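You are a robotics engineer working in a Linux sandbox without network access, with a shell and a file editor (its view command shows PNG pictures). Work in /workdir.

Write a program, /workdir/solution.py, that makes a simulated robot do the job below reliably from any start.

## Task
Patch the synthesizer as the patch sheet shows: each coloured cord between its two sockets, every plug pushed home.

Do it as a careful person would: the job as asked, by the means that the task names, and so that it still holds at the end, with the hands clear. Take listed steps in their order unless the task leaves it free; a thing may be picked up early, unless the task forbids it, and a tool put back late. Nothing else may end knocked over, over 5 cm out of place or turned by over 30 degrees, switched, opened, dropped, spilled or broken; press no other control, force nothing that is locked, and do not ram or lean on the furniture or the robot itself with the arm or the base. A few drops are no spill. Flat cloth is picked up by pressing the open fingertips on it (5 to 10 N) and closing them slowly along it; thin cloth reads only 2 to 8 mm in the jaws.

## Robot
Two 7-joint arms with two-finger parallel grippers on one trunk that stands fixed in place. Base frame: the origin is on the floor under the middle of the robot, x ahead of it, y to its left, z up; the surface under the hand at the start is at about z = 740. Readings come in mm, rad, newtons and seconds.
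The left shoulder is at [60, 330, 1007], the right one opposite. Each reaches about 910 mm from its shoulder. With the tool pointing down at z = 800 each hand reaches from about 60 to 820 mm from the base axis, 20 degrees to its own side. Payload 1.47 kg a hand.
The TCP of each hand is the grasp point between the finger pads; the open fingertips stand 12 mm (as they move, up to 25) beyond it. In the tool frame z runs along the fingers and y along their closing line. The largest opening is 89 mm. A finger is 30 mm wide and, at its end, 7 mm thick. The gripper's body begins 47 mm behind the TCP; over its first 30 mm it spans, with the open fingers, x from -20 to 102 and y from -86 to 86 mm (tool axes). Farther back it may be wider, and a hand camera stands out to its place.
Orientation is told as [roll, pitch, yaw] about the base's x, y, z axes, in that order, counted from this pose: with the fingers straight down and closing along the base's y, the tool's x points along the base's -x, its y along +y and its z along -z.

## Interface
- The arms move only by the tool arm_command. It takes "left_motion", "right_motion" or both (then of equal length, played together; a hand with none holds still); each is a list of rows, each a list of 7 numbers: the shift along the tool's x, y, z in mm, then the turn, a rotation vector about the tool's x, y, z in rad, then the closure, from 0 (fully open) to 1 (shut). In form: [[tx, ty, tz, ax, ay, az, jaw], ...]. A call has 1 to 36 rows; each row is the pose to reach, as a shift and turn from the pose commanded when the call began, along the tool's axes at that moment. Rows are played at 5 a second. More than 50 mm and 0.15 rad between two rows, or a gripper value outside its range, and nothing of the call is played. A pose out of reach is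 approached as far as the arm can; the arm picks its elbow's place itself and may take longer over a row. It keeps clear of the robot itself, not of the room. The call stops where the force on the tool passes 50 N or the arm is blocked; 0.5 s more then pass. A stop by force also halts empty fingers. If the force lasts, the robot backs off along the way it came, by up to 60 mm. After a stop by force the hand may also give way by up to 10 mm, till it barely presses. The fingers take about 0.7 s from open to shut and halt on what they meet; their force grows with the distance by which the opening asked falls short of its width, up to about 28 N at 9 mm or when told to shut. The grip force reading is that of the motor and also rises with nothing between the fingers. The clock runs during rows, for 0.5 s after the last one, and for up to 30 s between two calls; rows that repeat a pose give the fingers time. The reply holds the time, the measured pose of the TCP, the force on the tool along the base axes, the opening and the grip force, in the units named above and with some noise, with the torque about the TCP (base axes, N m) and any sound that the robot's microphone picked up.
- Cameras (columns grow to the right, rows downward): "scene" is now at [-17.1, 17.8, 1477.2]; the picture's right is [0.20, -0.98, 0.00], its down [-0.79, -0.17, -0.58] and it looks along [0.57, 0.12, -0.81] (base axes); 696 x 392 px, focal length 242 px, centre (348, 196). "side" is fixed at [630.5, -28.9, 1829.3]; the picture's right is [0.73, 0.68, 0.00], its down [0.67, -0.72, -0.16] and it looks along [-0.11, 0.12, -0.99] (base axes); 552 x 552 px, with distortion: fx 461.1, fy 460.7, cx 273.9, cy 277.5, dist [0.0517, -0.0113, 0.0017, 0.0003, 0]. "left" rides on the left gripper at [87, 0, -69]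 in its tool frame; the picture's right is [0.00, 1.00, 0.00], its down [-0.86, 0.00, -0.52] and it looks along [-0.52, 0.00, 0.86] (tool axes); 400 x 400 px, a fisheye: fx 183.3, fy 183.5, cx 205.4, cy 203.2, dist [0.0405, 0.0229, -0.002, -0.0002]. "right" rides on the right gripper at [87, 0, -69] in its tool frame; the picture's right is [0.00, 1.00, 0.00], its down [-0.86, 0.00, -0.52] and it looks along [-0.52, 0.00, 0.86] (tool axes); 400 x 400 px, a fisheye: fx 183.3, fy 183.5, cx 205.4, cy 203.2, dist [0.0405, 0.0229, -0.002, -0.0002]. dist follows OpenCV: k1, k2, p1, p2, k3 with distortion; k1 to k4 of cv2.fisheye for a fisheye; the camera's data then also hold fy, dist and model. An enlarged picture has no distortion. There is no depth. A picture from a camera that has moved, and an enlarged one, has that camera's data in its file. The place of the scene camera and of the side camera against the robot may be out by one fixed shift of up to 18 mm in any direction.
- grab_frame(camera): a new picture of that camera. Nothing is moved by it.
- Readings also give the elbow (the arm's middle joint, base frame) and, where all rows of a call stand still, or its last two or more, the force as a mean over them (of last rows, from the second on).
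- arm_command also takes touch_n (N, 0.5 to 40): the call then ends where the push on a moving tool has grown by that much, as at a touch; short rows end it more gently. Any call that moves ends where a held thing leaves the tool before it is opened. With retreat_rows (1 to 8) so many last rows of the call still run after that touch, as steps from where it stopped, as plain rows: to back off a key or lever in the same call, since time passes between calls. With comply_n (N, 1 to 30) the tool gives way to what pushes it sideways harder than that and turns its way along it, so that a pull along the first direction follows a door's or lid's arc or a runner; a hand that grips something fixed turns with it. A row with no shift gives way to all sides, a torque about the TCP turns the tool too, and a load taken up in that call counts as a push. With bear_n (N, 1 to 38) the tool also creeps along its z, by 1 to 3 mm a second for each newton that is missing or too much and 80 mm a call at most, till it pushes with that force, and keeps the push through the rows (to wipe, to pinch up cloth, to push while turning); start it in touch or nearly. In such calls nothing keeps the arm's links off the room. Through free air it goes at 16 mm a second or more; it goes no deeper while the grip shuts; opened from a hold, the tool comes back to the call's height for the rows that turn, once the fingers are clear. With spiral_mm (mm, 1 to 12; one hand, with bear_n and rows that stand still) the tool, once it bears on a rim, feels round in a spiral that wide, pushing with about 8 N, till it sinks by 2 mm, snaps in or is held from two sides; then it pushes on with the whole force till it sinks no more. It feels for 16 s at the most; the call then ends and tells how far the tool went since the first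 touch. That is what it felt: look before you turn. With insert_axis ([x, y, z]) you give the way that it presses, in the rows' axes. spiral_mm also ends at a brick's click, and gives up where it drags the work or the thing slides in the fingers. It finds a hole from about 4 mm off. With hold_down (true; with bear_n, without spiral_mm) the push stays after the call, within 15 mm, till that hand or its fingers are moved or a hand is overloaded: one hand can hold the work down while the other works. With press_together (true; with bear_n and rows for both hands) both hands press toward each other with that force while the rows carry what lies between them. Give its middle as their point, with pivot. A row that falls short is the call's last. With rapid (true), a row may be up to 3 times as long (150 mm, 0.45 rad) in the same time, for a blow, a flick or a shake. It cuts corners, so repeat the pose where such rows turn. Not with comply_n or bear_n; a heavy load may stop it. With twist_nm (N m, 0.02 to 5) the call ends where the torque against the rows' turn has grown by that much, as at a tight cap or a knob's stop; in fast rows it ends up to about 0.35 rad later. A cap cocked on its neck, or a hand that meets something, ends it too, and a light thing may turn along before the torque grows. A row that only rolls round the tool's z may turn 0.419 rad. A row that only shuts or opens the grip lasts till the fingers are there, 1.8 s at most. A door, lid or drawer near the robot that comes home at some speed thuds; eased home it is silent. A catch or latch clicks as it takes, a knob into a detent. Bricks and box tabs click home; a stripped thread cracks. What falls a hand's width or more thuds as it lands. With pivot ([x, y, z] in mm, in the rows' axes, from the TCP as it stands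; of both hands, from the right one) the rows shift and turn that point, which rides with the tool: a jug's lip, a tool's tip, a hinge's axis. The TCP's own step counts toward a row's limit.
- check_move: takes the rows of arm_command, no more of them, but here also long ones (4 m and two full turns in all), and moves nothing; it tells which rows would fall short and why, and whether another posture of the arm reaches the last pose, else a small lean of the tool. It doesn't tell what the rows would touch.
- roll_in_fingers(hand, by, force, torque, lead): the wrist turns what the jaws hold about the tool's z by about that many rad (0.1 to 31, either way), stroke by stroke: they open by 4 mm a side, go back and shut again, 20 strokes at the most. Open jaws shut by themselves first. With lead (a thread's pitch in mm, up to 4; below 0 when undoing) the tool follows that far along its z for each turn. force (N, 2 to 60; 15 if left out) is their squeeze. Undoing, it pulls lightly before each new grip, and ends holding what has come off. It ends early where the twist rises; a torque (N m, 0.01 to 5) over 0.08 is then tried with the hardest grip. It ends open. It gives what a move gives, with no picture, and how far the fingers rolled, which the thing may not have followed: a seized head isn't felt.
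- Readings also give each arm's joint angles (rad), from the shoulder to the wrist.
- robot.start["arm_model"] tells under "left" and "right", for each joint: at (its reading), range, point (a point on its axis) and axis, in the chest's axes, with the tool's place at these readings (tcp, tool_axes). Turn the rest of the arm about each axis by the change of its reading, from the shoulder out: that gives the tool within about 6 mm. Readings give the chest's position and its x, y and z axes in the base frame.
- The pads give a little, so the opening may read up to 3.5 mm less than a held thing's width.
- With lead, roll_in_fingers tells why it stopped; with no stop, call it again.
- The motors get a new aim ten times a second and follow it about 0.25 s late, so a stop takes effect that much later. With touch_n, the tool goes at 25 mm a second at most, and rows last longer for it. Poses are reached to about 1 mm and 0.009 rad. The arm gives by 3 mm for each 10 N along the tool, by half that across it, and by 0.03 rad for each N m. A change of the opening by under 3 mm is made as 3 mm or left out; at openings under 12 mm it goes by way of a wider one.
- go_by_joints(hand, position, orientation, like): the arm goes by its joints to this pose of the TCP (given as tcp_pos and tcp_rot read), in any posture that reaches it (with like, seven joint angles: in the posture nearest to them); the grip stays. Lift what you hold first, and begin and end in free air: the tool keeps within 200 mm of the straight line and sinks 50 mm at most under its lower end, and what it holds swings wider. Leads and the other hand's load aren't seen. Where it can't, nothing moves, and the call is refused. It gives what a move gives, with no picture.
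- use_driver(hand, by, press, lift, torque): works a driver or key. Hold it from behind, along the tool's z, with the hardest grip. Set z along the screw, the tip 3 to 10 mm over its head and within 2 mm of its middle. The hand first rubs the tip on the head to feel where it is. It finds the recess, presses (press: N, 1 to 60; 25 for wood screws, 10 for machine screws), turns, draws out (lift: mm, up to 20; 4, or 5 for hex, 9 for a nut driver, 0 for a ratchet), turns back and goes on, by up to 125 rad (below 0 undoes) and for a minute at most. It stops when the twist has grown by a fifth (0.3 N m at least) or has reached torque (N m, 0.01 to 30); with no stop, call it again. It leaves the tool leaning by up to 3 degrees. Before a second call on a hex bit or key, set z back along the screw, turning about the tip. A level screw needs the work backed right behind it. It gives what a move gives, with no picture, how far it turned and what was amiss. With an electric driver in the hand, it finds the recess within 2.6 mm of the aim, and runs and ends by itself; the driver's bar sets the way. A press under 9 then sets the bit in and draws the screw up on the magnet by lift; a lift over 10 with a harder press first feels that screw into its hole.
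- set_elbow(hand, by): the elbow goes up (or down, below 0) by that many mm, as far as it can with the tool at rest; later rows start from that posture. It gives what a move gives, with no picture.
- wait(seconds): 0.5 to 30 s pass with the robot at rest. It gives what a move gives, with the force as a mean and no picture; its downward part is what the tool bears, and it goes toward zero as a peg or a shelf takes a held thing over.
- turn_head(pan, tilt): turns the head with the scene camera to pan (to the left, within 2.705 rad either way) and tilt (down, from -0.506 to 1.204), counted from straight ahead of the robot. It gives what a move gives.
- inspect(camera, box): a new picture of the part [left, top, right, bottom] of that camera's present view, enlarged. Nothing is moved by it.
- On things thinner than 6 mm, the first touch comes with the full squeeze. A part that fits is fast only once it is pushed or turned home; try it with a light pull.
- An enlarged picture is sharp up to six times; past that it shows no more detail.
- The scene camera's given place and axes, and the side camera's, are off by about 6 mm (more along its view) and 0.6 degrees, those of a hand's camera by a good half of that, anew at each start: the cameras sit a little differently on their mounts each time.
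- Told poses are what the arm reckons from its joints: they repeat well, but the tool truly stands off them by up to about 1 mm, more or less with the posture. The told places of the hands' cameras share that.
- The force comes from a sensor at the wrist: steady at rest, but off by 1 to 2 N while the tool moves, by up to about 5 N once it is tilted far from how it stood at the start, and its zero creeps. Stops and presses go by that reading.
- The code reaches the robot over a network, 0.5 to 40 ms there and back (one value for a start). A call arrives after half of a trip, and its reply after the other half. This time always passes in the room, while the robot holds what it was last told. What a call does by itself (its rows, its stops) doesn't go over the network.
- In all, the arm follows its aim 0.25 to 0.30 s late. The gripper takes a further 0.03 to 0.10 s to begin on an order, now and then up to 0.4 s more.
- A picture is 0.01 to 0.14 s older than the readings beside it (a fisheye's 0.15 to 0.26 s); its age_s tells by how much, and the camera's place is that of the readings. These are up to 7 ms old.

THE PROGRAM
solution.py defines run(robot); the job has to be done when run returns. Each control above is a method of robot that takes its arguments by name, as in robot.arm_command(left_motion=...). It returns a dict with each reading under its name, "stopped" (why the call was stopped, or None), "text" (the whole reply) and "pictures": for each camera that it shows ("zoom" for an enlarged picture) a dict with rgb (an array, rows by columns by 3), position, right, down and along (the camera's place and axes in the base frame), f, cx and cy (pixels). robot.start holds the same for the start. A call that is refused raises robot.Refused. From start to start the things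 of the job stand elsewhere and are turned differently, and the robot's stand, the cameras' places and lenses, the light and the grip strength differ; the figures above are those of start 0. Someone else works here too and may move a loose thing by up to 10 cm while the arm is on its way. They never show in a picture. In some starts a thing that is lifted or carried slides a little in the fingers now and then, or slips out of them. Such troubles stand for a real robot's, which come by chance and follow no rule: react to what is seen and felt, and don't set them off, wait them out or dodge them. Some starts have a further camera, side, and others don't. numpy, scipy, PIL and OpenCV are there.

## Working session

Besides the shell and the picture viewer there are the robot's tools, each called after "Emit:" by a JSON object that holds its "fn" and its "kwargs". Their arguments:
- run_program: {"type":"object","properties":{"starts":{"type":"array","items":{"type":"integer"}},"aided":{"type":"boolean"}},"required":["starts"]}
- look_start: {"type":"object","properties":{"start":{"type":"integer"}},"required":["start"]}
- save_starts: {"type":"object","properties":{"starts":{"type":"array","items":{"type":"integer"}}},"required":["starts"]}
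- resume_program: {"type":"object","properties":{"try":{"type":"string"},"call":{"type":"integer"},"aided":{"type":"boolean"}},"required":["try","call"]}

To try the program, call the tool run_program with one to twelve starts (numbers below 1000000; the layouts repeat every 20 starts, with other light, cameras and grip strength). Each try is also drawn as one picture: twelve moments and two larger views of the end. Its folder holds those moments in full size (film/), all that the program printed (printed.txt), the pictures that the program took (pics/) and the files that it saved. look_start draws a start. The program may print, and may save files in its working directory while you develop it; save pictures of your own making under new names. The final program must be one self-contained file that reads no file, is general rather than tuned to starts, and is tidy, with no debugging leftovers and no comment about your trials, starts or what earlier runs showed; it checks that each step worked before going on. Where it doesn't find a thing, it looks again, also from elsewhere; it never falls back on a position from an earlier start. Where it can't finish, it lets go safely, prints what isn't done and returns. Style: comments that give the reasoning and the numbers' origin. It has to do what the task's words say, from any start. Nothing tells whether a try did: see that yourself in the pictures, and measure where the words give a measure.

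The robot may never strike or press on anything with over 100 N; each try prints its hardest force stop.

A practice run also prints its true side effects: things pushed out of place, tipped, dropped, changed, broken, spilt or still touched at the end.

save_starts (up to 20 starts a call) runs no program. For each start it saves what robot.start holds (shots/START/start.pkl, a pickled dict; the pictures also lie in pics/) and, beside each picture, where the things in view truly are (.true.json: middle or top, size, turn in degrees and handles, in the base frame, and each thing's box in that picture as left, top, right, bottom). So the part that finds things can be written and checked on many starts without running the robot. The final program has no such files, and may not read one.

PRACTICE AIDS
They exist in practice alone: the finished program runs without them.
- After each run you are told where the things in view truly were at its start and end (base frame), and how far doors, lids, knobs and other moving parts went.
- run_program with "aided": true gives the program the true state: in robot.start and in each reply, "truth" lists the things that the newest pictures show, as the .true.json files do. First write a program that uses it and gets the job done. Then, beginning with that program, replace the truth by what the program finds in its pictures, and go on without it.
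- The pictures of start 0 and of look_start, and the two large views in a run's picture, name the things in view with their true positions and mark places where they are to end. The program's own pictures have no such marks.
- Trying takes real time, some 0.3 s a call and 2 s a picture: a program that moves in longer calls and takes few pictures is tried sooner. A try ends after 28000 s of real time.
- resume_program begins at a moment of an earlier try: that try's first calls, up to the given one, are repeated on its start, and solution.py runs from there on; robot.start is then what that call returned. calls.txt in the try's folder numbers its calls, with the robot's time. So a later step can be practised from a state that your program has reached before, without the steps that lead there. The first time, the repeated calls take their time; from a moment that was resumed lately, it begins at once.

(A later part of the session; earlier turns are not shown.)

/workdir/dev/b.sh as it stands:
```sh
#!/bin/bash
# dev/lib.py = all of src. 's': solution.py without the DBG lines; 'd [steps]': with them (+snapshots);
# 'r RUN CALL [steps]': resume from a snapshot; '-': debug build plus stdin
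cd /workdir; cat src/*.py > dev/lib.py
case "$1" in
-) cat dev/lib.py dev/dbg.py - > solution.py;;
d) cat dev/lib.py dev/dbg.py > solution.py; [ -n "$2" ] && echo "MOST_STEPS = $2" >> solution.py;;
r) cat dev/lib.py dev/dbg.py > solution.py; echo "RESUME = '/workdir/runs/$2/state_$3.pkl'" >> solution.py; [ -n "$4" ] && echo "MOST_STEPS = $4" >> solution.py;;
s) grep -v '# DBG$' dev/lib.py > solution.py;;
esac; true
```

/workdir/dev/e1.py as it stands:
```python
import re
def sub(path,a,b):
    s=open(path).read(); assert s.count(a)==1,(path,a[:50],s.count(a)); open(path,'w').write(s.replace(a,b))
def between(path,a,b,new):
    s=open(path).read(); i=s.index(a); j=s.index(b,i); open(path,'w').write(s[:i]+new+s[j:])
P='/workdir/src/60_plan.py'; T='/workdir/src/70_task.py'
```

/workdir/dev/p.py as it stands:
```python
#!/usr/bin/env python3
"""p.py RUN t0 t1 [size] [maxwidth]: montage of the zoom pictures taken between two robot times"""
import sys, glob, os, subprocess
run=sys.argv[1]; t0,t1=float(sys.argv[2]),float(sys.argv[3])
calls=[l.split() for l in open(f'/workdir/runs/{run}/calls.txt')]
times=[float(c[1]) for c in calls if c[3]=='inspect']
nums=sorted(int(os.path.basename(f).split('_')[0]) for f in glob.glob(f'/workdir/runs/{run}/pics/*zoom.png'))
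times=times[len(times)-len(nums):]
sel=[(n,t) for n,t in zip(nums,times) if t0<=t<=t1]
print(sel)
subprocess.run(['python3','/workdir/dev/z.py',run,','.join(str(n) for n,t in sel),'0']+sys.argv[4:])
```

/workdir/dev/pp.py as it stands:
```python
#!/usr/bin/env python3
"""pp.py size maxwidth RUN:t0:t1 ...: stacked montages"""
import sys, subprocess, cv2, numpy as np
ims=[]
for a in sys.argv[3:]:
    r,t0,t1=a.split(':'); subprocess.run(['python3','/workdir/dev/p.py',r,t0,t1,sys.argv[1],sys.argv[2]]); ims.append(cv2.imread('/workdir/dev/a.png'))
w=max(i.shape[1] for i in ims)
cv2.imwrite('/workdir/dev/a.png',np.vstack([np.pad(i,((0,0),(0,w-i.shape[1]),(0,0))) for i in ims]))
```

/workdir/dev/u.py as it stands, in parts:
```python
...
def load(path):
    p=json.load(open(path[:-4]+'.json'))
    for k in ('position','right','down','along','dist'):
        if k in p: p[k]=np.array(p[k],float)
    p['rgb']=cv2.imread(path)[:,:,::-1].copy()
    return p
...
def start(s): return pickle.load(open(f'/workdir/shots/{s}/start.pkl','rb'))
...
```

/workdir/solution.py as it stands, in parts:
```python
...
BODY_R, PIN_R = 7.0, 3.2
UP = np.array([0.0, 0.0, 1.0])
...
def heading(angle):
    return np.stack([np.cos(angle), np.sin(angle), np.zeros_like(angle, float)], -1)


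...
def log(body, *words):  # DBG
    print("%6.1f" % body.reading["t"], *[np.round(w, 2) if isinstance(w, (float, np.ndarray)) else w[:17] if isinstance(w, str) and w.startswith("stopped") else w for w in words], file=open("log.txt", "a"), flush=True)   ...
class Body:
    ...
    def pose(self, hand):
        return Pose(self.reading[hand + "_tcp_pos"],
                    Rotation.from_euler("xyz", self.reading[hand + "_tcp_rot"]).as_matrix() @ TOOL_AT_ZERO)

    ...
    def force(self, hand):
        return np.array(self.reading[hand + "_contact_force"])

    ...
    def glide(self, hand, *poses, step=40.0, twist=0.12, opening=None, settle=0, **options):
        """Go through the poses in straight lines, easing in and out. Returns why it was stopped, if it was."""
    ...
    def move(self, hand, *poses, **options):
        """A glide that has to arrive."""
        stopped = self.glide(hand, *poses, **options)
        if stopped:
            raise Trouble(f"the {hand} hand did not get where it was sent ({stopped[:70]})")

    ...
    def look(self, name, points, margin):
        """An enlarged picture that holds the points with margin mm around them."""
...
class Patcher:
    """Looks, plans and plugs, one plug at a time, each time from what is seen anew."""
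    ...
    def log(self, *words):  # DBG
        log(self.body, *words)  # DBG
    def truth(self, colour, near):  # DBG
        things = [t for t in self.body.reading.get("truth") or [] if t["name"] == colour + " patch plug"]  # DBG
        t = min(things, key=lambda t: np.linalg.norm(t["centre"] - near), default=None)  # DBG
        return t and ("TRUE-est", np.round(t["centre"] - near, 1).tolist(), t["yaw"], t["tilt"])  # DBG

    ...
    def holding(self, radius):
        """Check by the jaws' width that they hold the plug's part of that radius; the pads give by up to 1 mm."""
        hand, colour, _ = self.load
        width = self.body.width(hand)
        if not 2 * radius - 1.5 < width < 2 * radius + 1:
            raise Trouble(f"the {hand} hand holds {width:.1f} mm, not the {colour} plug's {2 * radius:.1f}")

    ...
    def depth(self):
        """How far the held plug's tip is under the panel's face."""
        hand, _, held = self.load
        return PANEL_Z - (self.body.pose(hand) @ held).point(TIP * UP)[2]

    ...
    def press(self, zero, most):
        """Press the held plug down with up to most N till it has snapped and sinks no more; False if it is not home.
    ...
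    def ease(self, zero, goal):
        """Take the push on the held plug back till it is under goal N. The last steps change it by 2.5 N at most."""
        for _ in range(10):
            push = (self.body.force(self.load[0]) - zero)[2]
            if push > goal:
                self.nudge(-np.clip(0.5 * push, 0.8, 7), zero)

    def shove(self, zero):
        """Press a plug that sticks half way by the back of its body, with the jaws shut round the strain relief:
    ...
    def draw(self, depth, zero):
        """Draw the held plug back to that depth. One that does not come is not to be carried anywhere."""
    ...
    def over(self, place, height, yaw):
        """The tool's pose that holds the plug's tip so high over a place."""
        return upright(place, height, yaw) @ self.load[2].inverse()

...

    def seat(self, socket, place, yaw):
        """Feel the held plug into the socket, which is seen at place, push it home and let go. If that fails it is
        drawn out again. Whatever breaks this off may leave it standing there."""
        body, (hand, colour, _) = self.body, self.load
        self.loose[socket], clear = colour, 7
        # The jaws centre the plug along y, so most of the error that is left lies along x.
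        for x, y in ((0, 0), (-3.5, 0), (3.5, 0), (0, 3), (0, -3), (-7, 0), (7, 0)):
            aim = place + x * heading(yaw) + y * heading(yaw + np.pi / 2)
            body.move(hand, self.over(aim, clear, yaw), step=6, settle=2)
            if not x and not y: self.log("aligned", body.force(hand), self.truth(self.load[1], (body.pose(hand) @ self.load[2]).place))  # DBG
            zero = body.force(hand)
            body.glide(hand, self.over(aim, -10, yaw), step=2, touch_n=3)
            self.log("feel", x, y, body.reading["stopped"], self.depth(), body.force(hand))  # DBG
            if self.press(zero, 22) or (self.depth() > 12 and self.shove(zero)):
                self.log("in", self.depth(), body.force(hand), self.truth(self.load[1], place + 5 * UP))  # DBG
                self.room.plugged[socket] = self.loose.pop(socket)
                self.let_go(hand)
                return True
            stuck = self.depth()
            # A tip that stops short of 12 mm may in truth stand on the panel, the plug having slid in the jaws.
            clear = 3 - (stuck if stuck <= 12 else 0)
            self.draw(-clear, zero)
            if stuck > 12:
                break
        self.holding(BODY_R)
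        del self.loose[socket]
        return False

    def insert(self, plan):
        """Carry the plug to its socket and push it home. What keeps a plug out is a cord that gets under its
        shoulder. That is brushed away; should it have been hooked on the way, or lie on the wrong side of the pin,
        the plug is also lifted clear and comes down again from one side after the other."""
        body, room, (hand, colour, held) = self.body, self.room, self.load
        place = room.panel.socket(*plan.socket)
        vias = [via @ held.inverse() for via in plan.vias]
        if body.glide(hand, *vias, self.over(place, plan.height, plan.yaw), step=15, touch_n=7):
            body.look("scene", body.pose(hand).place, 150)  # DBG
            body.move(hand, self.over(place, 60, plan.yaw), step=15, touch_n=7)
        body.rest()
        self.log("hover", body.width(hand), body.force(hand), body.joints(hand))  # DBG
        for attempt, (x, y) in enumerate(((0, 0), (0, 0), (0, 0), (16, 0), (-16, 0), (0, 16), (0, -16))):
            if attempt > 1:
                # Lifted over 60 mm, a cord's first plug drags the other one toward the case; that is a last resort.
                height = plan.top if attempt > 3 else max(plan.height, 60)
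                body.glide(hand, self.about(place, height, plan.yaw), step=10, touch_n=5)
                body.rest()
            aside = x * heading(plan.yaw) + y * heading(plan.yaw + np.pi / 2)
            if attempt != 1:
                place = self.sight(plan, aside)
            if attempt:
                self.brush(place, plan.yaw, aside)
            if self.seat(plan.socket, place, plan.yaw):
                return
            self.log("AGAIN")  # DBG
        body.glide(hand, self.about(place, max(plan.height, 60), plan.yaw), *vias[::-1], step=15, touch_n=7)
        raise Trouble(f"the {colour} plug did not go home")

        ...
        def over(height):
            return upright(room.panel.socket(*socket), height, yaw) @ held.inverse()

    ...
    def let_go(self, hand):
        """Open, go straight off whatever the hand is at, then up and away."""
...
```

View /workdir/dev/a.png

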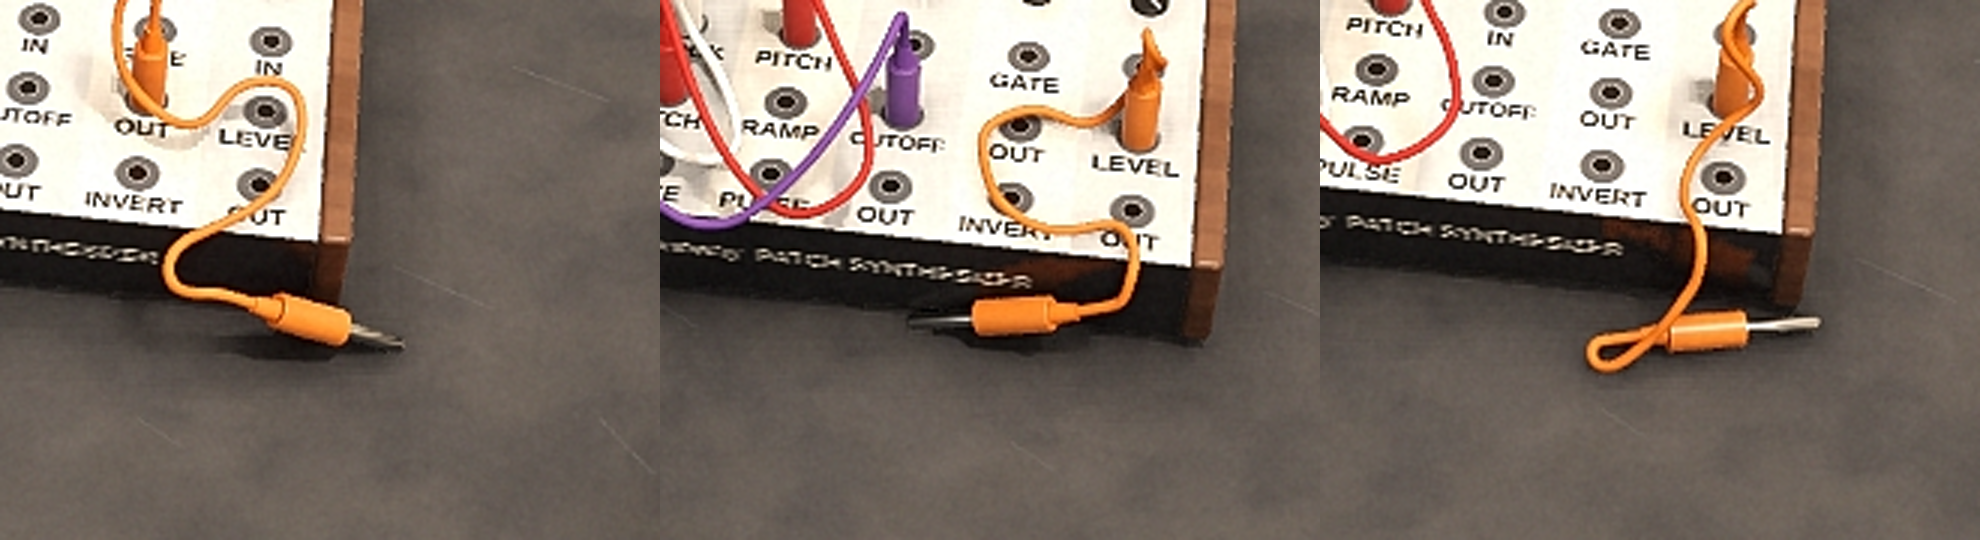

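```bash
cd /workdir && cat > /tmp/ed3.py <<'E'
exec(open('/workdir/dev/e1.py').read())
between(T,'    def seat(self, socket','    def insert(self, plan):','''    def straighten(self, place, yaw, zero):
        """Bring the hand over the socket while the tip is in its hole. The jaws hold a plug only lightly against
        turning about their closing line, so one that has been knocked askew, and jams, comes upright again."""
        body, hand = self.body, self.load[0]
        self.ease(zero, 1.5)
        body.glide(hand, self.over(place, -self.depth(), yaw), step=1.5, settle=2)
        self.log("straighten", self.depth(), body.force(hand) - zero)  # DBG

    def seat(self, socket, place, yaw):
        """Feel the held plug into the socket, which is seen at place, push it home and let go. If that fails it is
        drawn out again. Whatever breaks this off may leave it standing there. Gives "home", "stuck" or "missed"."""
        body, (hand, colour, _) = self.body, self.load
        self.loose[socket], clear = colour, 7
        # The jaws centre the plug along y, so most of the error that is left lies along x. The tip finds the hole
        # from 3 mm off; sunk by 4 mm it is in it, and by 12 it is past the point where a slanting pin jams.
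        for x, y in ((0, 0), (-3.5, 0), (3.5, 0), (0, 3), (0, -3), (7, 0), (-7, 0), (10.5, 0), (-10.5, 0)):
            aim = place + x * heading(yaw) + y * heading(yaw + np.pi / 2)
            body.move(hand, self.over(aim, clear, yaw), step=6, settle=2)
            if not x and not y: self.log("aligned", body.force(hand), self.truth(self.load[1], (body.pose(hand) @ self.load[2]).place))  # DBG
            zero = body.force(hand)
            body.glide(hand, self.over(aim, -10, yaw), step=2, touch_n=3)
            self.log("feel", x, y, body.reading["stopped"], self.depth(), body.force(hand))  # DBG
            home = self.press(zero, 22)
            if not home and x and 4 < self.depth() <= 12:
                self.straighten(place, yaw, zero)
                home = self.press(zero, 22)
            if home or (self.depth() > 12 and self.shove(zero)):
                self.log("in", self.depth(), body.force(hand), self.truth(self.load[1], place + 5 * UP))  # DBG
                self.room.plugged[socket] = self.loose.pop(socket)
                self.let_go(hand)
                return "home"
            stuck = self.depth()
            # A tip that stops short of 12 mm may in truth stand on the panel, the plug having slid in the jaws.
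            last = stuck > (12 if abs(x) < 7 else 4)
            clear = 3 - stuck * (not last)
            self.draw(-clear, zero)
            if last:
                break
        self.holding(BODY_R)
        del self.loose[socket]
        return "stuck" if last else "missed"

''')
sub(T,'''            if self.seat(plan.socket, place, plan.yaw):
                return
            self.log("AGAIN")  # DBG
''','''            outcome = self.seat(plan.socket, place, plan.yaw)
            if outcome == "home":
                return
            self.log("AGAIN", outcome)  # DBG
            if outcome == "missed" and attempt > 1:  # the plug is not where it is thought to be: take it anew
                break
''')
E
python3 /tmp/ed3.py && cat > dev/x_tilt.py <<'E'

# experiment: tilt the plug in the jaws before it is seated
MOST_STEPS = 4
_seat = Patcher.seat
TILTS = [10, -7, 7, -10]
def seat(self, socket, place, yaw):
    body, hand = self.body, self.load[0]
    if not getattr(self, "tilted", None) == socket:
        self.tilted = socket
        self.count = getattr(self, "count", int(body.robot.start["chest position"][2] * 10) % 4) + 1
        d = TILTS[self.count % 4]
        body.move(hand, self.over(place, 5, yaw), step=6, settle=2)
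        body.glide(hand, self.over(place, -4, yaw), step=2, touch_n=4, settle=2)
        self.log("TILT", d, self.depth())
        body.glide(hand, self.over(place + (d + np.sign(d)) * heading(yaw), -4, yaw), step=2, settle=2)
        self.log("TILTED", self.depth(), body.force(hand))
        body.glide(hand, body.pose(hand) + 12 * UP, step=2, settle=2)
        body.look("scene", place, 80)
    return _seat(self, socket, place, yaw)
Patcher.seat = seat
E
dev/b.sh - < dev/x_tilt.py; python3 -c "import ast;ast.parse(open('solution.py').read())"
```

```text
(no output)
```

Emit:
{"fn": "run_program", "kwargs": {"starts": [139,69,74]}}

```text
start 139: the program ran to its end; ended at 1575 s after 1145 calls; force stops 0; side effects: none; picture: runs/055_start139/film.png
truly, at the start (base frame, mm): white patch cord middle [761.0, -357.0, 743.0]; white patch plug middle [658.0, -342.0, 747.0], turned -87.0 degrees; white patch plug middle [659.0, -381.0, 747.0], turned -87.0 degrees; red patch cord middle [602.0, 94.0, 743.0]; red patch plug middle [505.0, 132.0, 747.0], turned -100.0 degrees; red patch plug middle [498.0, 93.0, 747.0], turned -100.0 degrees; yellow patch cord middle [793.0, -482.0, 743.0]; yellow patch plug middle [693.0, -510.0, 747.0], turned -64.0 degrees; yellow patch plug middle [711.0, -545.0, 747.0], turned -64.0 degrees; blue patch cord middle [596.0, -47.0, 743.0]; blue patch plug middle [508.0, 8.0, 747.0], turned -109.0 degrees; blue patch plug middle [492.0, -28.0, 747.0], turned -113.0 degrees; green patch cord middle [608.0, 325.0, 743.0]; green patch plug middle [505.0, 343.0, 747.0], turned -88.0 degrees; green patch plug middle [506.0, 303.0, 747.0], turned -88.0 degrees; orange patch cord middle [607.0, -399.0, 743.0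]
truly, at the end (base frame, mm): white patch cord middle [703.0, -83.0, 834.0]; white patch plug middle [686.0, -27.0, 795.0], turned -75.0 degrees; white patch plug middle [699.0, -71.0, 795.0], turned 131.0 degrees; red patch cord middle [649.0, -109.0, 869.0]; red patch plug middle [664.0, -81.0, 795.0], turned 39.0 degrees; red patch plug middle [712.0, -115.0, 795.0], turned 63.0 degrees; yellow patch cord middle [793.0, -482.0, 743.0]; yellow patch plug middle [693.0, -510.0, 747.0], turned -64.0 degrees; yellow patch plug middle [711.0, -545.0, 747.0], turned -64.0 degrees; blue patch cord middle [596.0, -47.0, 743.0]; blue patch plug middle [508.0, 8.0, 747.0], turned -108.0 degrees; blue patch plug middle [488.0, -40.0, 747.0], turned -103.0 degrees; green patch cord middle [608.0, 325.0, 743.0]; green patch plug middle [505.0, 343.0, 747.0], turned -88.0 degrees; green patch plug middle [506.0, 303.0, 747.0], turned -88.0 degrees; orange patch cord middle [603.0, -397.0, 743.0]
Not patched: orange, yellow, green, blue, purple

start 69: the program ran to its end; ended at 544 s after 325 calls; force stops 0; side effects: none; picture: runs/055_start69/film.png
truly, at the start (base frame, mm): white patch cord middle [751.0, -315.0, 743.0]; white patch plug middle [656.0, -271.0, 747.0], turned -104.0 degrees; white patch plug middle [647.0, -310.0, 747.0], turned -104.0 degrees; red patch cord middle [662.0, 195.0, 743.0]; red patch plug middle [562.0, 227.0, 747.0], turned -96.0 degrees; red patch plug middle [557.0, 187.0, 747.0], turned -96.0 degrees; yellow patch cord middle [809.0, -527.0, 743.0]; yellow patch plug middle [710.0, -493.0, 747.0], turned -99.0 degrees; yellow patch plug middle [704.0, -532.0, 747.0], turned -99.0 degrees; blue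 patch cord middle [798.0, 130.0, 743.0]; blue patch plug middle [695.0, 148.0, 747.0], turned -89.0 degrees; blue patch plug middle [695.0, 108.0, 747.0], turned -89.0 degrees; green patch cord middle [689.0, 350.0, 743.0]; green patch plug middle [612.0, 420.0, 747.0], turned -121.0 degrees; green patch plug middle [591.0, 385.0, 747.0], turned -121.0 degrees; orange patch cord middle [642.0, -349.0, 743.0]
truly, at the end (base frame, mm): white patch cord middle [649.0, 27.0, 856.0]; white patch plug middle [694.0, -13.0, 795.0], turned 58.0 degrees; white patch plug middle [700.0, 33.0, 795.0], turned 112.0 degrees; red patch cord middle [662.0, 195.0, 743.0]; red patch plug middle [562.0, 227.0, 747.0], turned -96.0 degrees; red patch plug middle [557.0, 187.0, 747.0], turned -96.0 degrees; yellow patch cord middle [809.0, -527.0, 743.0]; yellow patch plug middle [710.0, -493.0, 747.0], turned -99.0 degrees; yellow patch plug middle [704.0, -532.0, 747.0], turned -99.0 degrees; blue patch cord middle [798.0, 130.0, 743.0]; blue patch plug middle [695.0, 148.0, 747.0], turned -89.0 degrees; blue patch plug middle [695.0, 108.0, 747.0], turned -89.0 degrees; green patch cord middle [689.0, 350.0, 743.0]; green patch plug middle [612.0, 420.0, 747.0], turned -121.0 degrees; green patch plug middle [591.0, 385.0, 747.0], turned -121.0 degrees; orange patch cord middle [586.0, -153.0, 852.0]
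Not patched: red, yellow, green, blue, purple

start 74: the program ran to its end; ended at 728 s after 452 calls; force stops 0; side effects: none; picture: runs/055_start74/film.png
truly, at the start (base frame, mm): white patch cord middle [841.0, -217.0, 743.0]; white patch plug middle [740.0, -189.0, 747.0], turned -94.0 degrees; white patch plug middle [737.0, -228.0, 747.0], turned -95.0 degrees; red patch cord middle [752.0, 314.0, 743.0]; red patch plug middle [649.0, 332.0, 747.0], turned -88.0 degrees; red patch plug middle [650.0, 292.0, 747.0], turned -89.0 degrees; yellow patch cord middle [747.0, -327.0, 743.0]; yellow patch plug middle [648.0, -359.0, 747.0], turned -61.0 degrees; yellow patch plug middle [668.0, -394.0, 747.0], turned -61.0 degrees; blue patch cord middle [692.0, 238.0, 743.0]; blue patch plug middle [587.0, 252.0, 747.0], turned -78.0 degrees; blue patch plug middle [595.0, 213.0, 747.0], turned -78.0 degrees; green patch cord middle [820.0, 486.0, 743.0]; green patch plug middle [716.0, 488.0, 747.0], turned -80.0 degrees; green patch plug middle [723.0, 449.0, 747.0], turned -80.0 degrees; orange patch cord middle [671.0, -214.0, 743.0]
truly, at the end (base frame, mm): white patch cord middle [642.0, 136.0, 816.0]; white patch plug middle [647.0, 127.0, 795.0], turned -170.0 degrees; white patch plug middle [642.0, 81.0, 795.0], turned 130.0 degrees; red patch cord middle [752.0, 314.0, 743.0]; red patch plug middle [649.0, 332.0, 747.0], turned -88.0 degrees; red patch plug middle [650.0, 292.0, 747.0], turned -89.0 degrees; yellow patch cord middle [747.0, -327.0, 743.0]; yellow patch plug middle [648.0, -359.0, 747.0], turned -61.0 degrees; yellow patch plug middle [668.0, -394.0, 747.0], turned -61.0 degrees; blue patch cord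 middle [692.0, 238.0, 743.0]; blue patch plug middle [587.0, 252.0, 747.0], turned -78.0 degrees; blue patch plug middle [595.0, 213.0, 747.0], turned -78.0 degrees; green patch cord middle [820.0, 486.0, 743.0]; green patch plug middle [716.0, 488.0, 747.0], turned -80.0 degrees; green patch plug middle [723.0, 449.0, 747.0], turned -80.0 degrees; orange patch cord middle [510.0, -27.0, 787.0]
Trying again: the white plug is not seen in the left hand
Not patched: red, orange, yellow, green, blue, purple
```

```bash
cd /workdir
for s in 139 69 74; do echo == $s; grep -E 'panel|TILT|feel|straighten|shove|AGAIN| in |TROUBLE|PLAN|pull|track' runs/055_start$s/log.txt | cut -c1-120 | awk '!/track/ || n++<2' | head -70; done
```

```text
== 139
  31.8 panel [ 683.1  -147.15  790.  ] 0.3 [0.06 0.11 0.1  0.06 0.09 0.07] {'scene': [9.854, -3.402, -5.4, 0.002, 0.009,
  31.8 track 0.93 0.0
  31.8 PLAN white (0, 0) right c20.5 f1
  50.6 down stopped in row 7  [0.61 0.31 0.13] [-0.3 -0.1  1. ]
 105.9 track 0.88 0.0
 111.7 TILT -10 3.98
 114.0 TILTED 2.16 [ 3.5 -0.7  0.4]
 119.8 feel 0 0 stopped in row 7  0.8 [ 0.9  0.1 -0.3]
 133.1 feel -3.5 0 stopped in row 5  0.9 [0.8 0.2 0. ]
 145.1 feel 3.5 0 stopped in row 5  0.88 [ 0.2 -0.2 -0.1]
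 158.3 feel 0 3 stopped in row 5  0.98 [ 0.6 -0.3 -0.3]
 170.4 feel 0 -3 stopped in row 5  0.87 [ 0.5 -0.1 -0.1]
 183.9 feel 7 0 stopped in row 6  1.09 [ 0.7 -0.2 -0.8]
 196.4 feel -7 0 stopped in row 5  1.61 [ 0.5  0.1 -0.6]
 205.9 straighten 7.33 [-3.1  1.4  0.9]
 232.5 shove 7.6 20.05 20.2 [0.1 0.  0.6]
 254.2 pull 8.15 0.1 -4.4
 263.7 in 30.71 [ 3.8 -2.5  1.8] None
 276.6 PLAN white (0, 0) left c11.6 f1
 291.4 down stopped in row 7  [ 0.14  0.12 -1.  ] [ 0.4 -0.3 -0.1]
 333.6 TILT 10 4.09
 336.0 TILTED 4.38 [-0.5 -4.5 -0.5]
 341.7 feel 0 0 stopped in row 7  -0.11 [ 0.   0.3 -0.1]
 353.6 feel -3.5 0 stopped in row 5  -0.01 [-0.2  0.2 -0.5]
 365.9 feel 3.5 0 stopped in row 5  0.09 [-0.2  0.1 -0.1]
 377.9 feel 0 3 stopped in row 5  0.09 [ 0.4  0.1 -0.2]
 390.0 feel 0 -3 stopped in row 5  0.29 [0.2 0.2 0. ]
 402.4 feel 7 0 stopped in row 6  1.99 [-0.3  0.4 -0.5]
 416.3 straighten 4.39 [0.6 4.3 0.2]
 429.1 AGAIN stuck
 443.8 drawn in 6
 459.3 drawn in 8
 487.0 feel 0 0 stopped in row 7  -0.31 [0.1 0.6 0. ]
 499.0 feel -3.5 0 stopped in row 5  -0.11 [ 0.5  0.5 -0.4]
 511.4 feel 3.5 0 stopped in row 6  2.19 [ 0.1  0.2 -0.7]
 525.9 straighten 7.59 [0.1 2.9 0. ]
 537.7 feel 0 3 stopped in row 4  3.19 [ 1.1  0.8 -0.3]
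 569.4 pull 29.68 0.19 0.3
 577.7 in 29.59 [7.  6.1 2.2] None
 589.9 PLAN red (1, 1) left c34.4 f1
 606.4 down stopped in row 7  [-0.22  0.11 -0.58] [ 0.3 -0.8  0.1]
 667.3 TILT -7 3.29
 669.2 TILTED 0.92 [2.7 3.8 2.4]
 675.0 feel 0 0 stopped in row 7  1.08 [0.5 0.  0. ]
 699.1 pull 30.2 0.02 -3.0
 707.1 in 30.2 [2.  0.5 3.7] None
 718.2 PLAN red (0, 2) left c35.6 f1
 730.4 down stopped in row 7  [ 0.41  0.23 -0.7 ] [-0.2 -0.1  0. ]
 773.8 TILT 7 3.48
 775.7 TILTED 4.81 [-3.9  1.7  2. ]
 781.4 feel 0 0 stopped in row 7  -0.91 [0.  0.3 0.6]
 793.3 feel -3.5 0 stopped in row 5  -0.62 [0.2 0.1 0.9]
 806.5 feel 3.5 0 stopped in row 9  8.48 [0.2 1.1 0.6]
 834.8 shove 7.6 26.0 19.5 [1.7 3.1 0.1]
 862.4 AGAIN stuck
 919.7 feel 0 0 stopped in row 7  -0.18 [-0.2  0.4  1. ]
 931.7 feel -3.5 0 stopped in row 5  0.02 [0.6 0.3 1.1]
 943.9 feel 3.5 0 stopped in row 5  0.13 [0.9 0.8 0.8]
 958.9 straighten 7.07 [4.4 1.2 0.2]
 987.6 shove 7.6 26.18 20.1 [2.1 2.7 0.5]
1014.1 AGAIN stuck
1078.2 feel 0 0 stopped in row 7  0.52 [0.6 0.1 0.4]
1090.2 feel -3.5 0 stopped in row 5  0.43 [0.8 0.2 0.5]
1102.4 feel 3.5 0 stopped in row 5  0.4 [0.1 0.2 0.8]
1114.4 feel 0 3 stopped in row 5  0.38 [ 0.5 -0.2  0.3]
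1126.6 feel 0 -3 stopped in row 5  0.63 [0.2 0.1 0.4]
1139.0 feel 7 0 stopped in row 6  2.61 [1.4 1.8 0.9]
1151.6 straighten 7.48 [4.  0.6 0.5]
1181.3 shove 7.6 26.14 20.2 [0.5 0.7 0.1]
1213.3 AGAIN stuck
== 69
  28.8 panel [647.74 -77.28 790.  ] -0.13 [0.05 0.29 0.32 0.33 0.35 0.05] {'scene': [-5.34, -7.175, 8.973, 0.009, -0.006
  28.8 track 0.9 0.0
  28.8 PLAN white (0, 0) right c20.3 f1
  51.0 down stopped in row 7  [-0.31  0.29  0.  ] [-0.1  0.1  0.6]
 113.1 track 0.87 0.0
 118.8 TILT -10 3.82
 121.2 TILTED 3.92 [0.  0.1 0.1]
 127.2 feel 0 0 stopped in row 9  3.82 [0.3 0.1 0.3]
 137.8 feel -3.5 0 None 10.82 [0.2 0.  0. ]
 165.2 pull 33.83 0.0 -3.3
 173.4 in 34.01 [ 6.2 -3.2  4.2] None
 191.8 PLAN white (0, 1) right c9.7 f1
 204.5 down stopped in row 7  [-0.4  -0.06  0.  ] [-0.1 -0.1  0.8]
 240.6 TILT 10 3.85
 243.0 TILTED 3.17 [-0.4  0.2  2.5]
 249.0 feel 0 0 stopped in row 9  3.97 [ 0.1  0.1 -0.1]
 273.4 pull 33.03 -0.04 -4.5
 281.7 in 33.11 [ 3.6 -2.2  3.7] None
 293.4 PLAN orange (1, 4) right c36.0 f1
 309.0 down stopped in row 7  [ 0.09  0.66 -0.1 ] [0.1 0.3 0.2]
 367.9 TILT -7 3.76
 370.0 TILTED 4.37 [-0.1  0.2  0. ]
 376.3 feel 0 0 stopped in row 10 6.15 [-0.3  0.2  0.1]
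 406.5 pull 34.38 -0.21 -1.5
 415.9 in 34.36 [ 2.8 -3.   3.3] None
 429.6 PLAN orange (1, 5) right c37.1 f1
 441.0 down stopped in row 7  [-0.06  0.24 -0.17] [0.4 0.3 0.2]
 477.2 TILT 7 3.73
 479.3 TILTED 4.33 [ 0.6  0.4 -0.3]
 485.6 feel 0 0 stopped in row 10 5.01 [0.4 0.5 0.5]
 497.6 feel -3.5 0 stopped in row 5  8.81 [ 3.7 -1.6 -1. ]
 519.4 pull 34.76 0.03 -3.2
 528.8 in 34.8 [ 1.3 -0.3  3.7] None
== 74
  30.1 panel [596.48  17.61 790.  ] -0.12 [0.04 0.18 0.17 0.24 0.2  0.06] {'scene': [-1.623, 6.799, 3.451, -0.003, 0.002
  30.1 track 0.94 0.0
  30.1 PLAN white (0, 0) right c16.2 f1
  48.1 down stopped in row 7  [0.51 0.08 4.  ] [-0.1  0.1  1.1]
  51.0 down stopped in row 7  [ 0.24 -0.04  3.9 ] [0.2 0.  0.6]
  53.8 down stopped in row 7  [0.48 0.4  3.8 ] [0.2 0.1 1.3]
  65.1 down stopped in row 7  [0.41 0.68 0.3 ] [-0.1  0.   0.5]
 132.3 track 0.87 0.0
 138.0 TILT 7 3.77
 139.9 TILTED 4.97 [-2.1  3.9  0.7]
 145.6 feel 0 0 stopped in row 7  -0.03 [-0.3 -0.1  0. ]
 157.6 feel -3.5 0 stopped in row 5  0.17 [-0.2  0.3  0. ]
 170.2 feel 3.5 0 stopped in row 7  4.67 [ 0.1 -0.2 -0.1]
 189.4 shove 8.0 15.6 19.5 [-0.1  0.1  0. ]
 210.9 pull 30.68 0.08 -1.7
 219.3 in 30.38 [ 2.  -1.   2.6] None
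 230.0 PLAN white (0, 0) left c10.4 f1
 242.3 down stopped in row 7  [ 0.26 -0.22 -0.3 ] [-0.2  0.3  0.2]
 256.2 TROUBLE the white plug is not seen in the left hand
 284.4 PLAN white (0, 0) left c15.6 f1
 298.1 down stopped in row 7  [ 1.22 -0.28  0.03] [-0.3  0.3  0.2]
 337.6 TILT -10 3.56
 339.9 TILTED 5.63 [-5.1 -1.8  1. ]
 345.8 feel 0 0 stopped in row 8  0.83 [0.4 0.5 0.9]
 357.8 feel -3.5 0 stopped in row 5  0.86 [0.  0.  0.4]
 369.8 feel 3.5 0 stopped in row 5  1.06 [0.4 0.1 0.3]
 382.1 feel 0 3 stopped in row 5  1.15 [0.2 0.2 0.1]
 394.4 feel 0 -3 stopped in row 6  1.05 [0.5 0.  0.2]
 406.7 feel 7 0 stopped in row 5  1.16 [0.1 0.2 0.1]
 419.6 feel -7 0 stopped in row 7  6.84 [ 0.1  0.3 -0.1]
 433.2 straighten 1.03 [1.5 0.4 3.1]
 447.4 feel 10.5 0 stopped in row 5  1.07 [0.3 0.3 0.3]
 460.3 feel -10.5 0 stopped in row 6  1.44 [-0.2 -0.1 -0.2]
 475.5 straighten 6.02 [5.1 2.5 0.2]
 498.8 pull 30.68 0.1 -3.3
 508.3 in 30.58 [1.6 1.6 2.4] None
 522.4 PLAN orange (1, 4) right c33.0 f1
 537.5 down stopped in row 7  [ 0.51 -0.4   0.2 ] [-0.3  0.3  0.4]
 602.7 TILT 10 2.96
 605.0 TILTED 5.35 [-3.8  3.2  0.1]
 610.7 feel 0 0 stopped in row 7  0.16 [-0.2  0.  -0.2]
 622.7 feel -3.5 0 stopped in row 5  0.06 [ 0.  -0.2  0.1]
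 635.0 feel 3.5 0 stopped in row 5  -0.04 [-0.3  0.   0.1]
 647.0 feel 0 3 stopped in row 5  -0.04 [-0.2  0.3 -0.4]
 659.2 feel 0 -3 stopped in row 5  0.16 [-0.3  0.  -0.2]
 672.0 feel 7 0 stopped in row 8  6.26 [0.1 0.4 0.3]
 683.7 straighten 5.07 [ 3.6 -1.4  0.2]
 706.8 pull 8.5 -0.1 -1.7
 715.2 in 29.66 [ 2.2 -1.7  3.4] None
```

```bash
cd /workdir && awk '($1>805 && $1<865) || ($1>985 && $1<1016) || ($1>1195 && $1<1215)' runs/055_start139/log.txt | cut -c1-130; awk '$1>1215' runs/055_start139/log.txt | grep -v -E 'nudge|brush|stop .* 2 ' | cut -c1-130; python3 dev/pp.py 300 1800 055_start139:770:1580
```

```text
 806.5 feel 3.5 0 stopped in row 9  8.48 [0.2 1.1 0.6]
 807.6   nudge 4.0 8.47 [-1.9  0.9  5.2]
 808.8   nudge 4.0 9.37 [-4.1  0.3  9.3]
 809.9   nudge 4.0 10.35 [-2.7 -0.2 11.9]
 811.1   nudge 4.0 10.45 [-5.  -0.9 16.7]
 812.3   nudge 3.18 17.74 [-0.9  0.7 11. ]
 813.4   nudge 4.0 17.94 [-2.9 -0.8 16.4]
 814.6   nudge 3.36 18.63 [-2.6 -0.1 18.6]
 815.7   nudge 2.04 19.11 [-1.8  0.2 19.4]
 816.9   nudge 1.56 19.51 [-2.  -0.9 21. ]
 818.0   nudge 0.6 21.5 [ 1.1  0.8 17.7]
 819.2   nudge 2.58 24.1 [ 1.4 -0.2 17.8]
 820.4   nudge 2.52 25.61 [-1.4  0.6 20.5]
 821.5   nudge 0.9 25.6 [-0.1 -0.4 20.5]
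 822.7   nudge 0.9 25.7 [-0.7 -0.5 22. ]
 823.9   nudge 0.0 25.8 [-0.8  0.3 21.7]
 825.0   nudge 0.18 25.8 [-0.7  0.3 21.6]
 826.4   nudge -7.0 25.8 [ 3.6  0.4 13.7]
 827.7   nudge -6.85 25.82 [6.7 2.  5. ]
 834.8 shove 7.6 26.0 19.5 [1.7 3.1 0.1]
 836.0   nudge 4.0 25.99 [-0.8  1.3  5.1]
 837.2   nudge 4.0 25.75 [-1.7  0.4  9.1]
 838.3   nudge 4.0 25.73 [-3.7 -0.2 14.2]
 839.5   nudge 4.0 25.78 [-4.4 -0.9 18.5]
 840.6   nudge 3.3 25.74 [-2.2 -0.9 21.3]
 841.8   nudge 1.62 25.91 [-1.8 -0.8 22.9]
 843.0   nudge 0.66 25.91 [-1.2 -0.1 22.9]
 844.3   nudge -7.0 26.23 [ 2.4  1.4 14.1]
 845.7   nudge -7.0 26.18 [5.6 1.6 6.1]
 846.9   nudge -3.05 26.24 [2.8 1.7 3.9]
 851.6 regrip 13.2 0.3
 852.7   nudge -4 26.24 [ 3.7  1.1 -5.4]
 853.9   nudge -4 26.25 [ 4.5  1.4 -9.8]
 855.1   nudge -4 23.54 [ -2.3  -0.3 -15.8]
 856.2 stop right None [ 711.4 -114.   848.1] [ 4.2 -0.8 12.8] [ 1.5 -1.3  1.2]   [ 0.62  0.8  -0.39  1.32  0.22  0.93  0.58]
 856.2   nudge -4 6.57 [ 1.5 -1.9  0.8]
 857.4   nudge -4 4.47 [ 2.  -1.8 -0.3]
 858.5   nudge -4 1.63 [ 0.7 -0.5  0.4]
 860.5   nudge -4 -2.67 [ 0.2 -0.5 -0.1]
 862.4   nudge -4 -5.57 [ 0.4 -0.3 -0.6]
 862.4 AGAIN stuck
 987.6 shove 7.6 26.18 20.1 [2.1 2.7 0.5]
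 988.7   nudge 4.0 26.18 [-2.   0.2  5.6]
 989.9   nudge 4.0 26.24 [-2.6  0.  10.1]
 991.1   nudge 4.0 26.22 [-3.7 -0.5 14.5]
 992.2   nudge 4.0 26.26 [-2.3 -0.6 18.5]
 993.4   nudge 3.3 26.22 [-2.5 -0.2 21.4]
 994.5   nudge 1.56 26.31 [-4.2 -0.5 24.3]
 995.7   nudge 0.0 26.36 [ 0.   0.1 22.7]
 997.1   nudge -7.0 26.61 [ 3.2  1.5 14.6]
 998.4   nudge -7.0 26.57 [4.8 1.3 6.8]
 999.6   nudge -3.4 26.6 [6.3 2.4 2. ]
1004.8 regrip 13.6 0.9
1006.0   nudge -4 26.51 [ 3.6  2.2 -5.3]
1007.2   nudge -4 26.53 [ 3.2  1.7 -7.9]
1008.3   nudge -4 26.16 [  3.7   1.8 -12.3]
1009.5   nudge -4 21.01 [ -2.6  -0.7 -15.9]
1010.6 stop right None [ 712.1 -111.6  854.6] [ 5.31  1.35 16.3 ] [ 0.5 -0.3  3.6]   [ 0.58  0.8  -0.34  1.28  0.18  0.97  0.6 ]
1010.6   nudge -4 0.51 [ 0.  -0.9  3.3]
1011.8   nudge -4 1.05 [ 1.8 -1.3  2.6]
1013.0   nudge -4 -0.71 [ 0.1  0.  -0.2]
1014.1   nudge -4 -4.91 [ 0.2 -0.3  0. ]
1014.1 AGAIN stuck
1195.2   nudge 0.0 27.81 [-1.  -0.5 24.9]
1196.6   nudge -7.0 27.73 [ 3.   1.1 15.9]
1198.0   nudge -7.0 27.69 [6.1 2.6 7.8]
1199.1   nudge -3.9 27.75 [3.8 1.2 4.2]
1204.0 regrip 13.6 0.6
1205.2   nudge -4 27.65 [ 3.7  1.2 -4.5]
1206.4   nudge -4 26.98 [ 3.6  1.6 -8.2]
1207.5   nudge -4 25.47 [ -2.    0.4 -16. ]
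1208.7   nudge -4 21.23 [  0.    0.6 -15.8]
1209.8 stop right None [ 710.8 -112.7  852.5] [ 3.3  -0.11 14.8 ] [ 1.4 -0.4  2. ]   [ 0.52  0.79 -0.26  1.28  0.11  0.98  0.64]
1209.8   nudge -4 2.31 [ 1.3 -0.4  2.1]
1211.0   nudge -4 4.22 [ 2.2 -1.7 -0.5]
1212.2   nudge -4 0.16 [ 0.  -0.1  0.1]
1213.3   nudge -4 -4.35 [ 0.2 -0.2 -0.2]
1213.3 AGAIN stuck
1217.5 track 0.8 0.0
1220.5 ring None
1233.4 sound [0.18 0.36 0.48]
1277.6 aligned [ 0.4 -0.3 -0.1] None
1279.6 feel 0 0 stopped in row 7  0.25 [ 0.7 -0.4  0.9]
1291.5 feel -3.5 0 stopped in row 5  0.35 [ 0.7 -0.3  0.3]
1303.7 feel 3.5 0 stopped in row 5  0.58 [0.8 0.3 1.1]
1315.7 feel 0 3 stopped in row 5  0.38 [0.3 0.2 0.5]
1327.9 feel 0 -3 stopped in row 5  0.56 [ 0.9 -0.2  0.2]
1340.3 feel 7 0 stopped in row 6  2.36 [0.9 1.4 0.7]
1352.1 stop right None [ 708.2 -113.7  839.4] [ -1.18   0.09 -12.5 ] [4.4 1.6 6.3]   [ 0.49  0.79 -0.21  1.31  0.07  0.94  0.67]
1365.1 shove 7.1 11.66 23.2 [ 1.  -0.1  0.6]
1390.0 regrip 13.2 0.7
1394.6 stop right None [ 710.  -112.9  849.4] [ 2.62 -0.61 14.3 ] [-1.9 -1.9  0.5]   [ 0.49  0.79 -0.21  1.28  0.06  0.97  0.67]
1399.2 AGAIN stuck
1403.4 track 0.8 0.0
1406.5 ring [-0.34 -1.   -0.06]
1419.3 sound [-0.06 -0.03  0.16]
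1463.5 aligned [0.5 0.3 0. ] None
1465.5 feel 0 0 stopped in row 7  0.22 [0.9 0.4 0.4]
1477.5 feel -3.5 0 stopped in row 5  0.12 [1.  0.  0.6]
1489.6 feel 3.5 0 stopped in row 5  0.02 [0.7 0.4 0.5]
1501.6 feel 0 3 stopped in row 5  0.19 [0.7 0.6 1. ]
1513.5 feel 0 -3 stopped in row 5  0.09 [0.7 0.6 0.7]
1526.0 feel 7 0 stopped in row 7  2.35 [0.9 0.7 0.8]
1543.5    note ['heard: snap']
1554.3 pull 7.6 -0.15 -4.4
1562.6 in 30.11 [3.9 2.  3.9] None
1573.8 ---- call 1143
1573.8 track 0.8 0.0
[(551, 770.2), (556, 778.1), (616, 848.6), (671, 916.4), (742, 1001.4), (756, 1018.3), (757, 1019.0), (759, 1021.2), (803, 1074.9), (909, 1200.9), (922, 1217.5), (923, 1218.1), (925, 1220.6), (969, 1276.2), (1059, 1387.0), (1072, 1403.4), (1073, 1404.0), (1075, 1406.5), (1119, 1462.1), (1207, 1573.9), (1208, 1574.5)]
```

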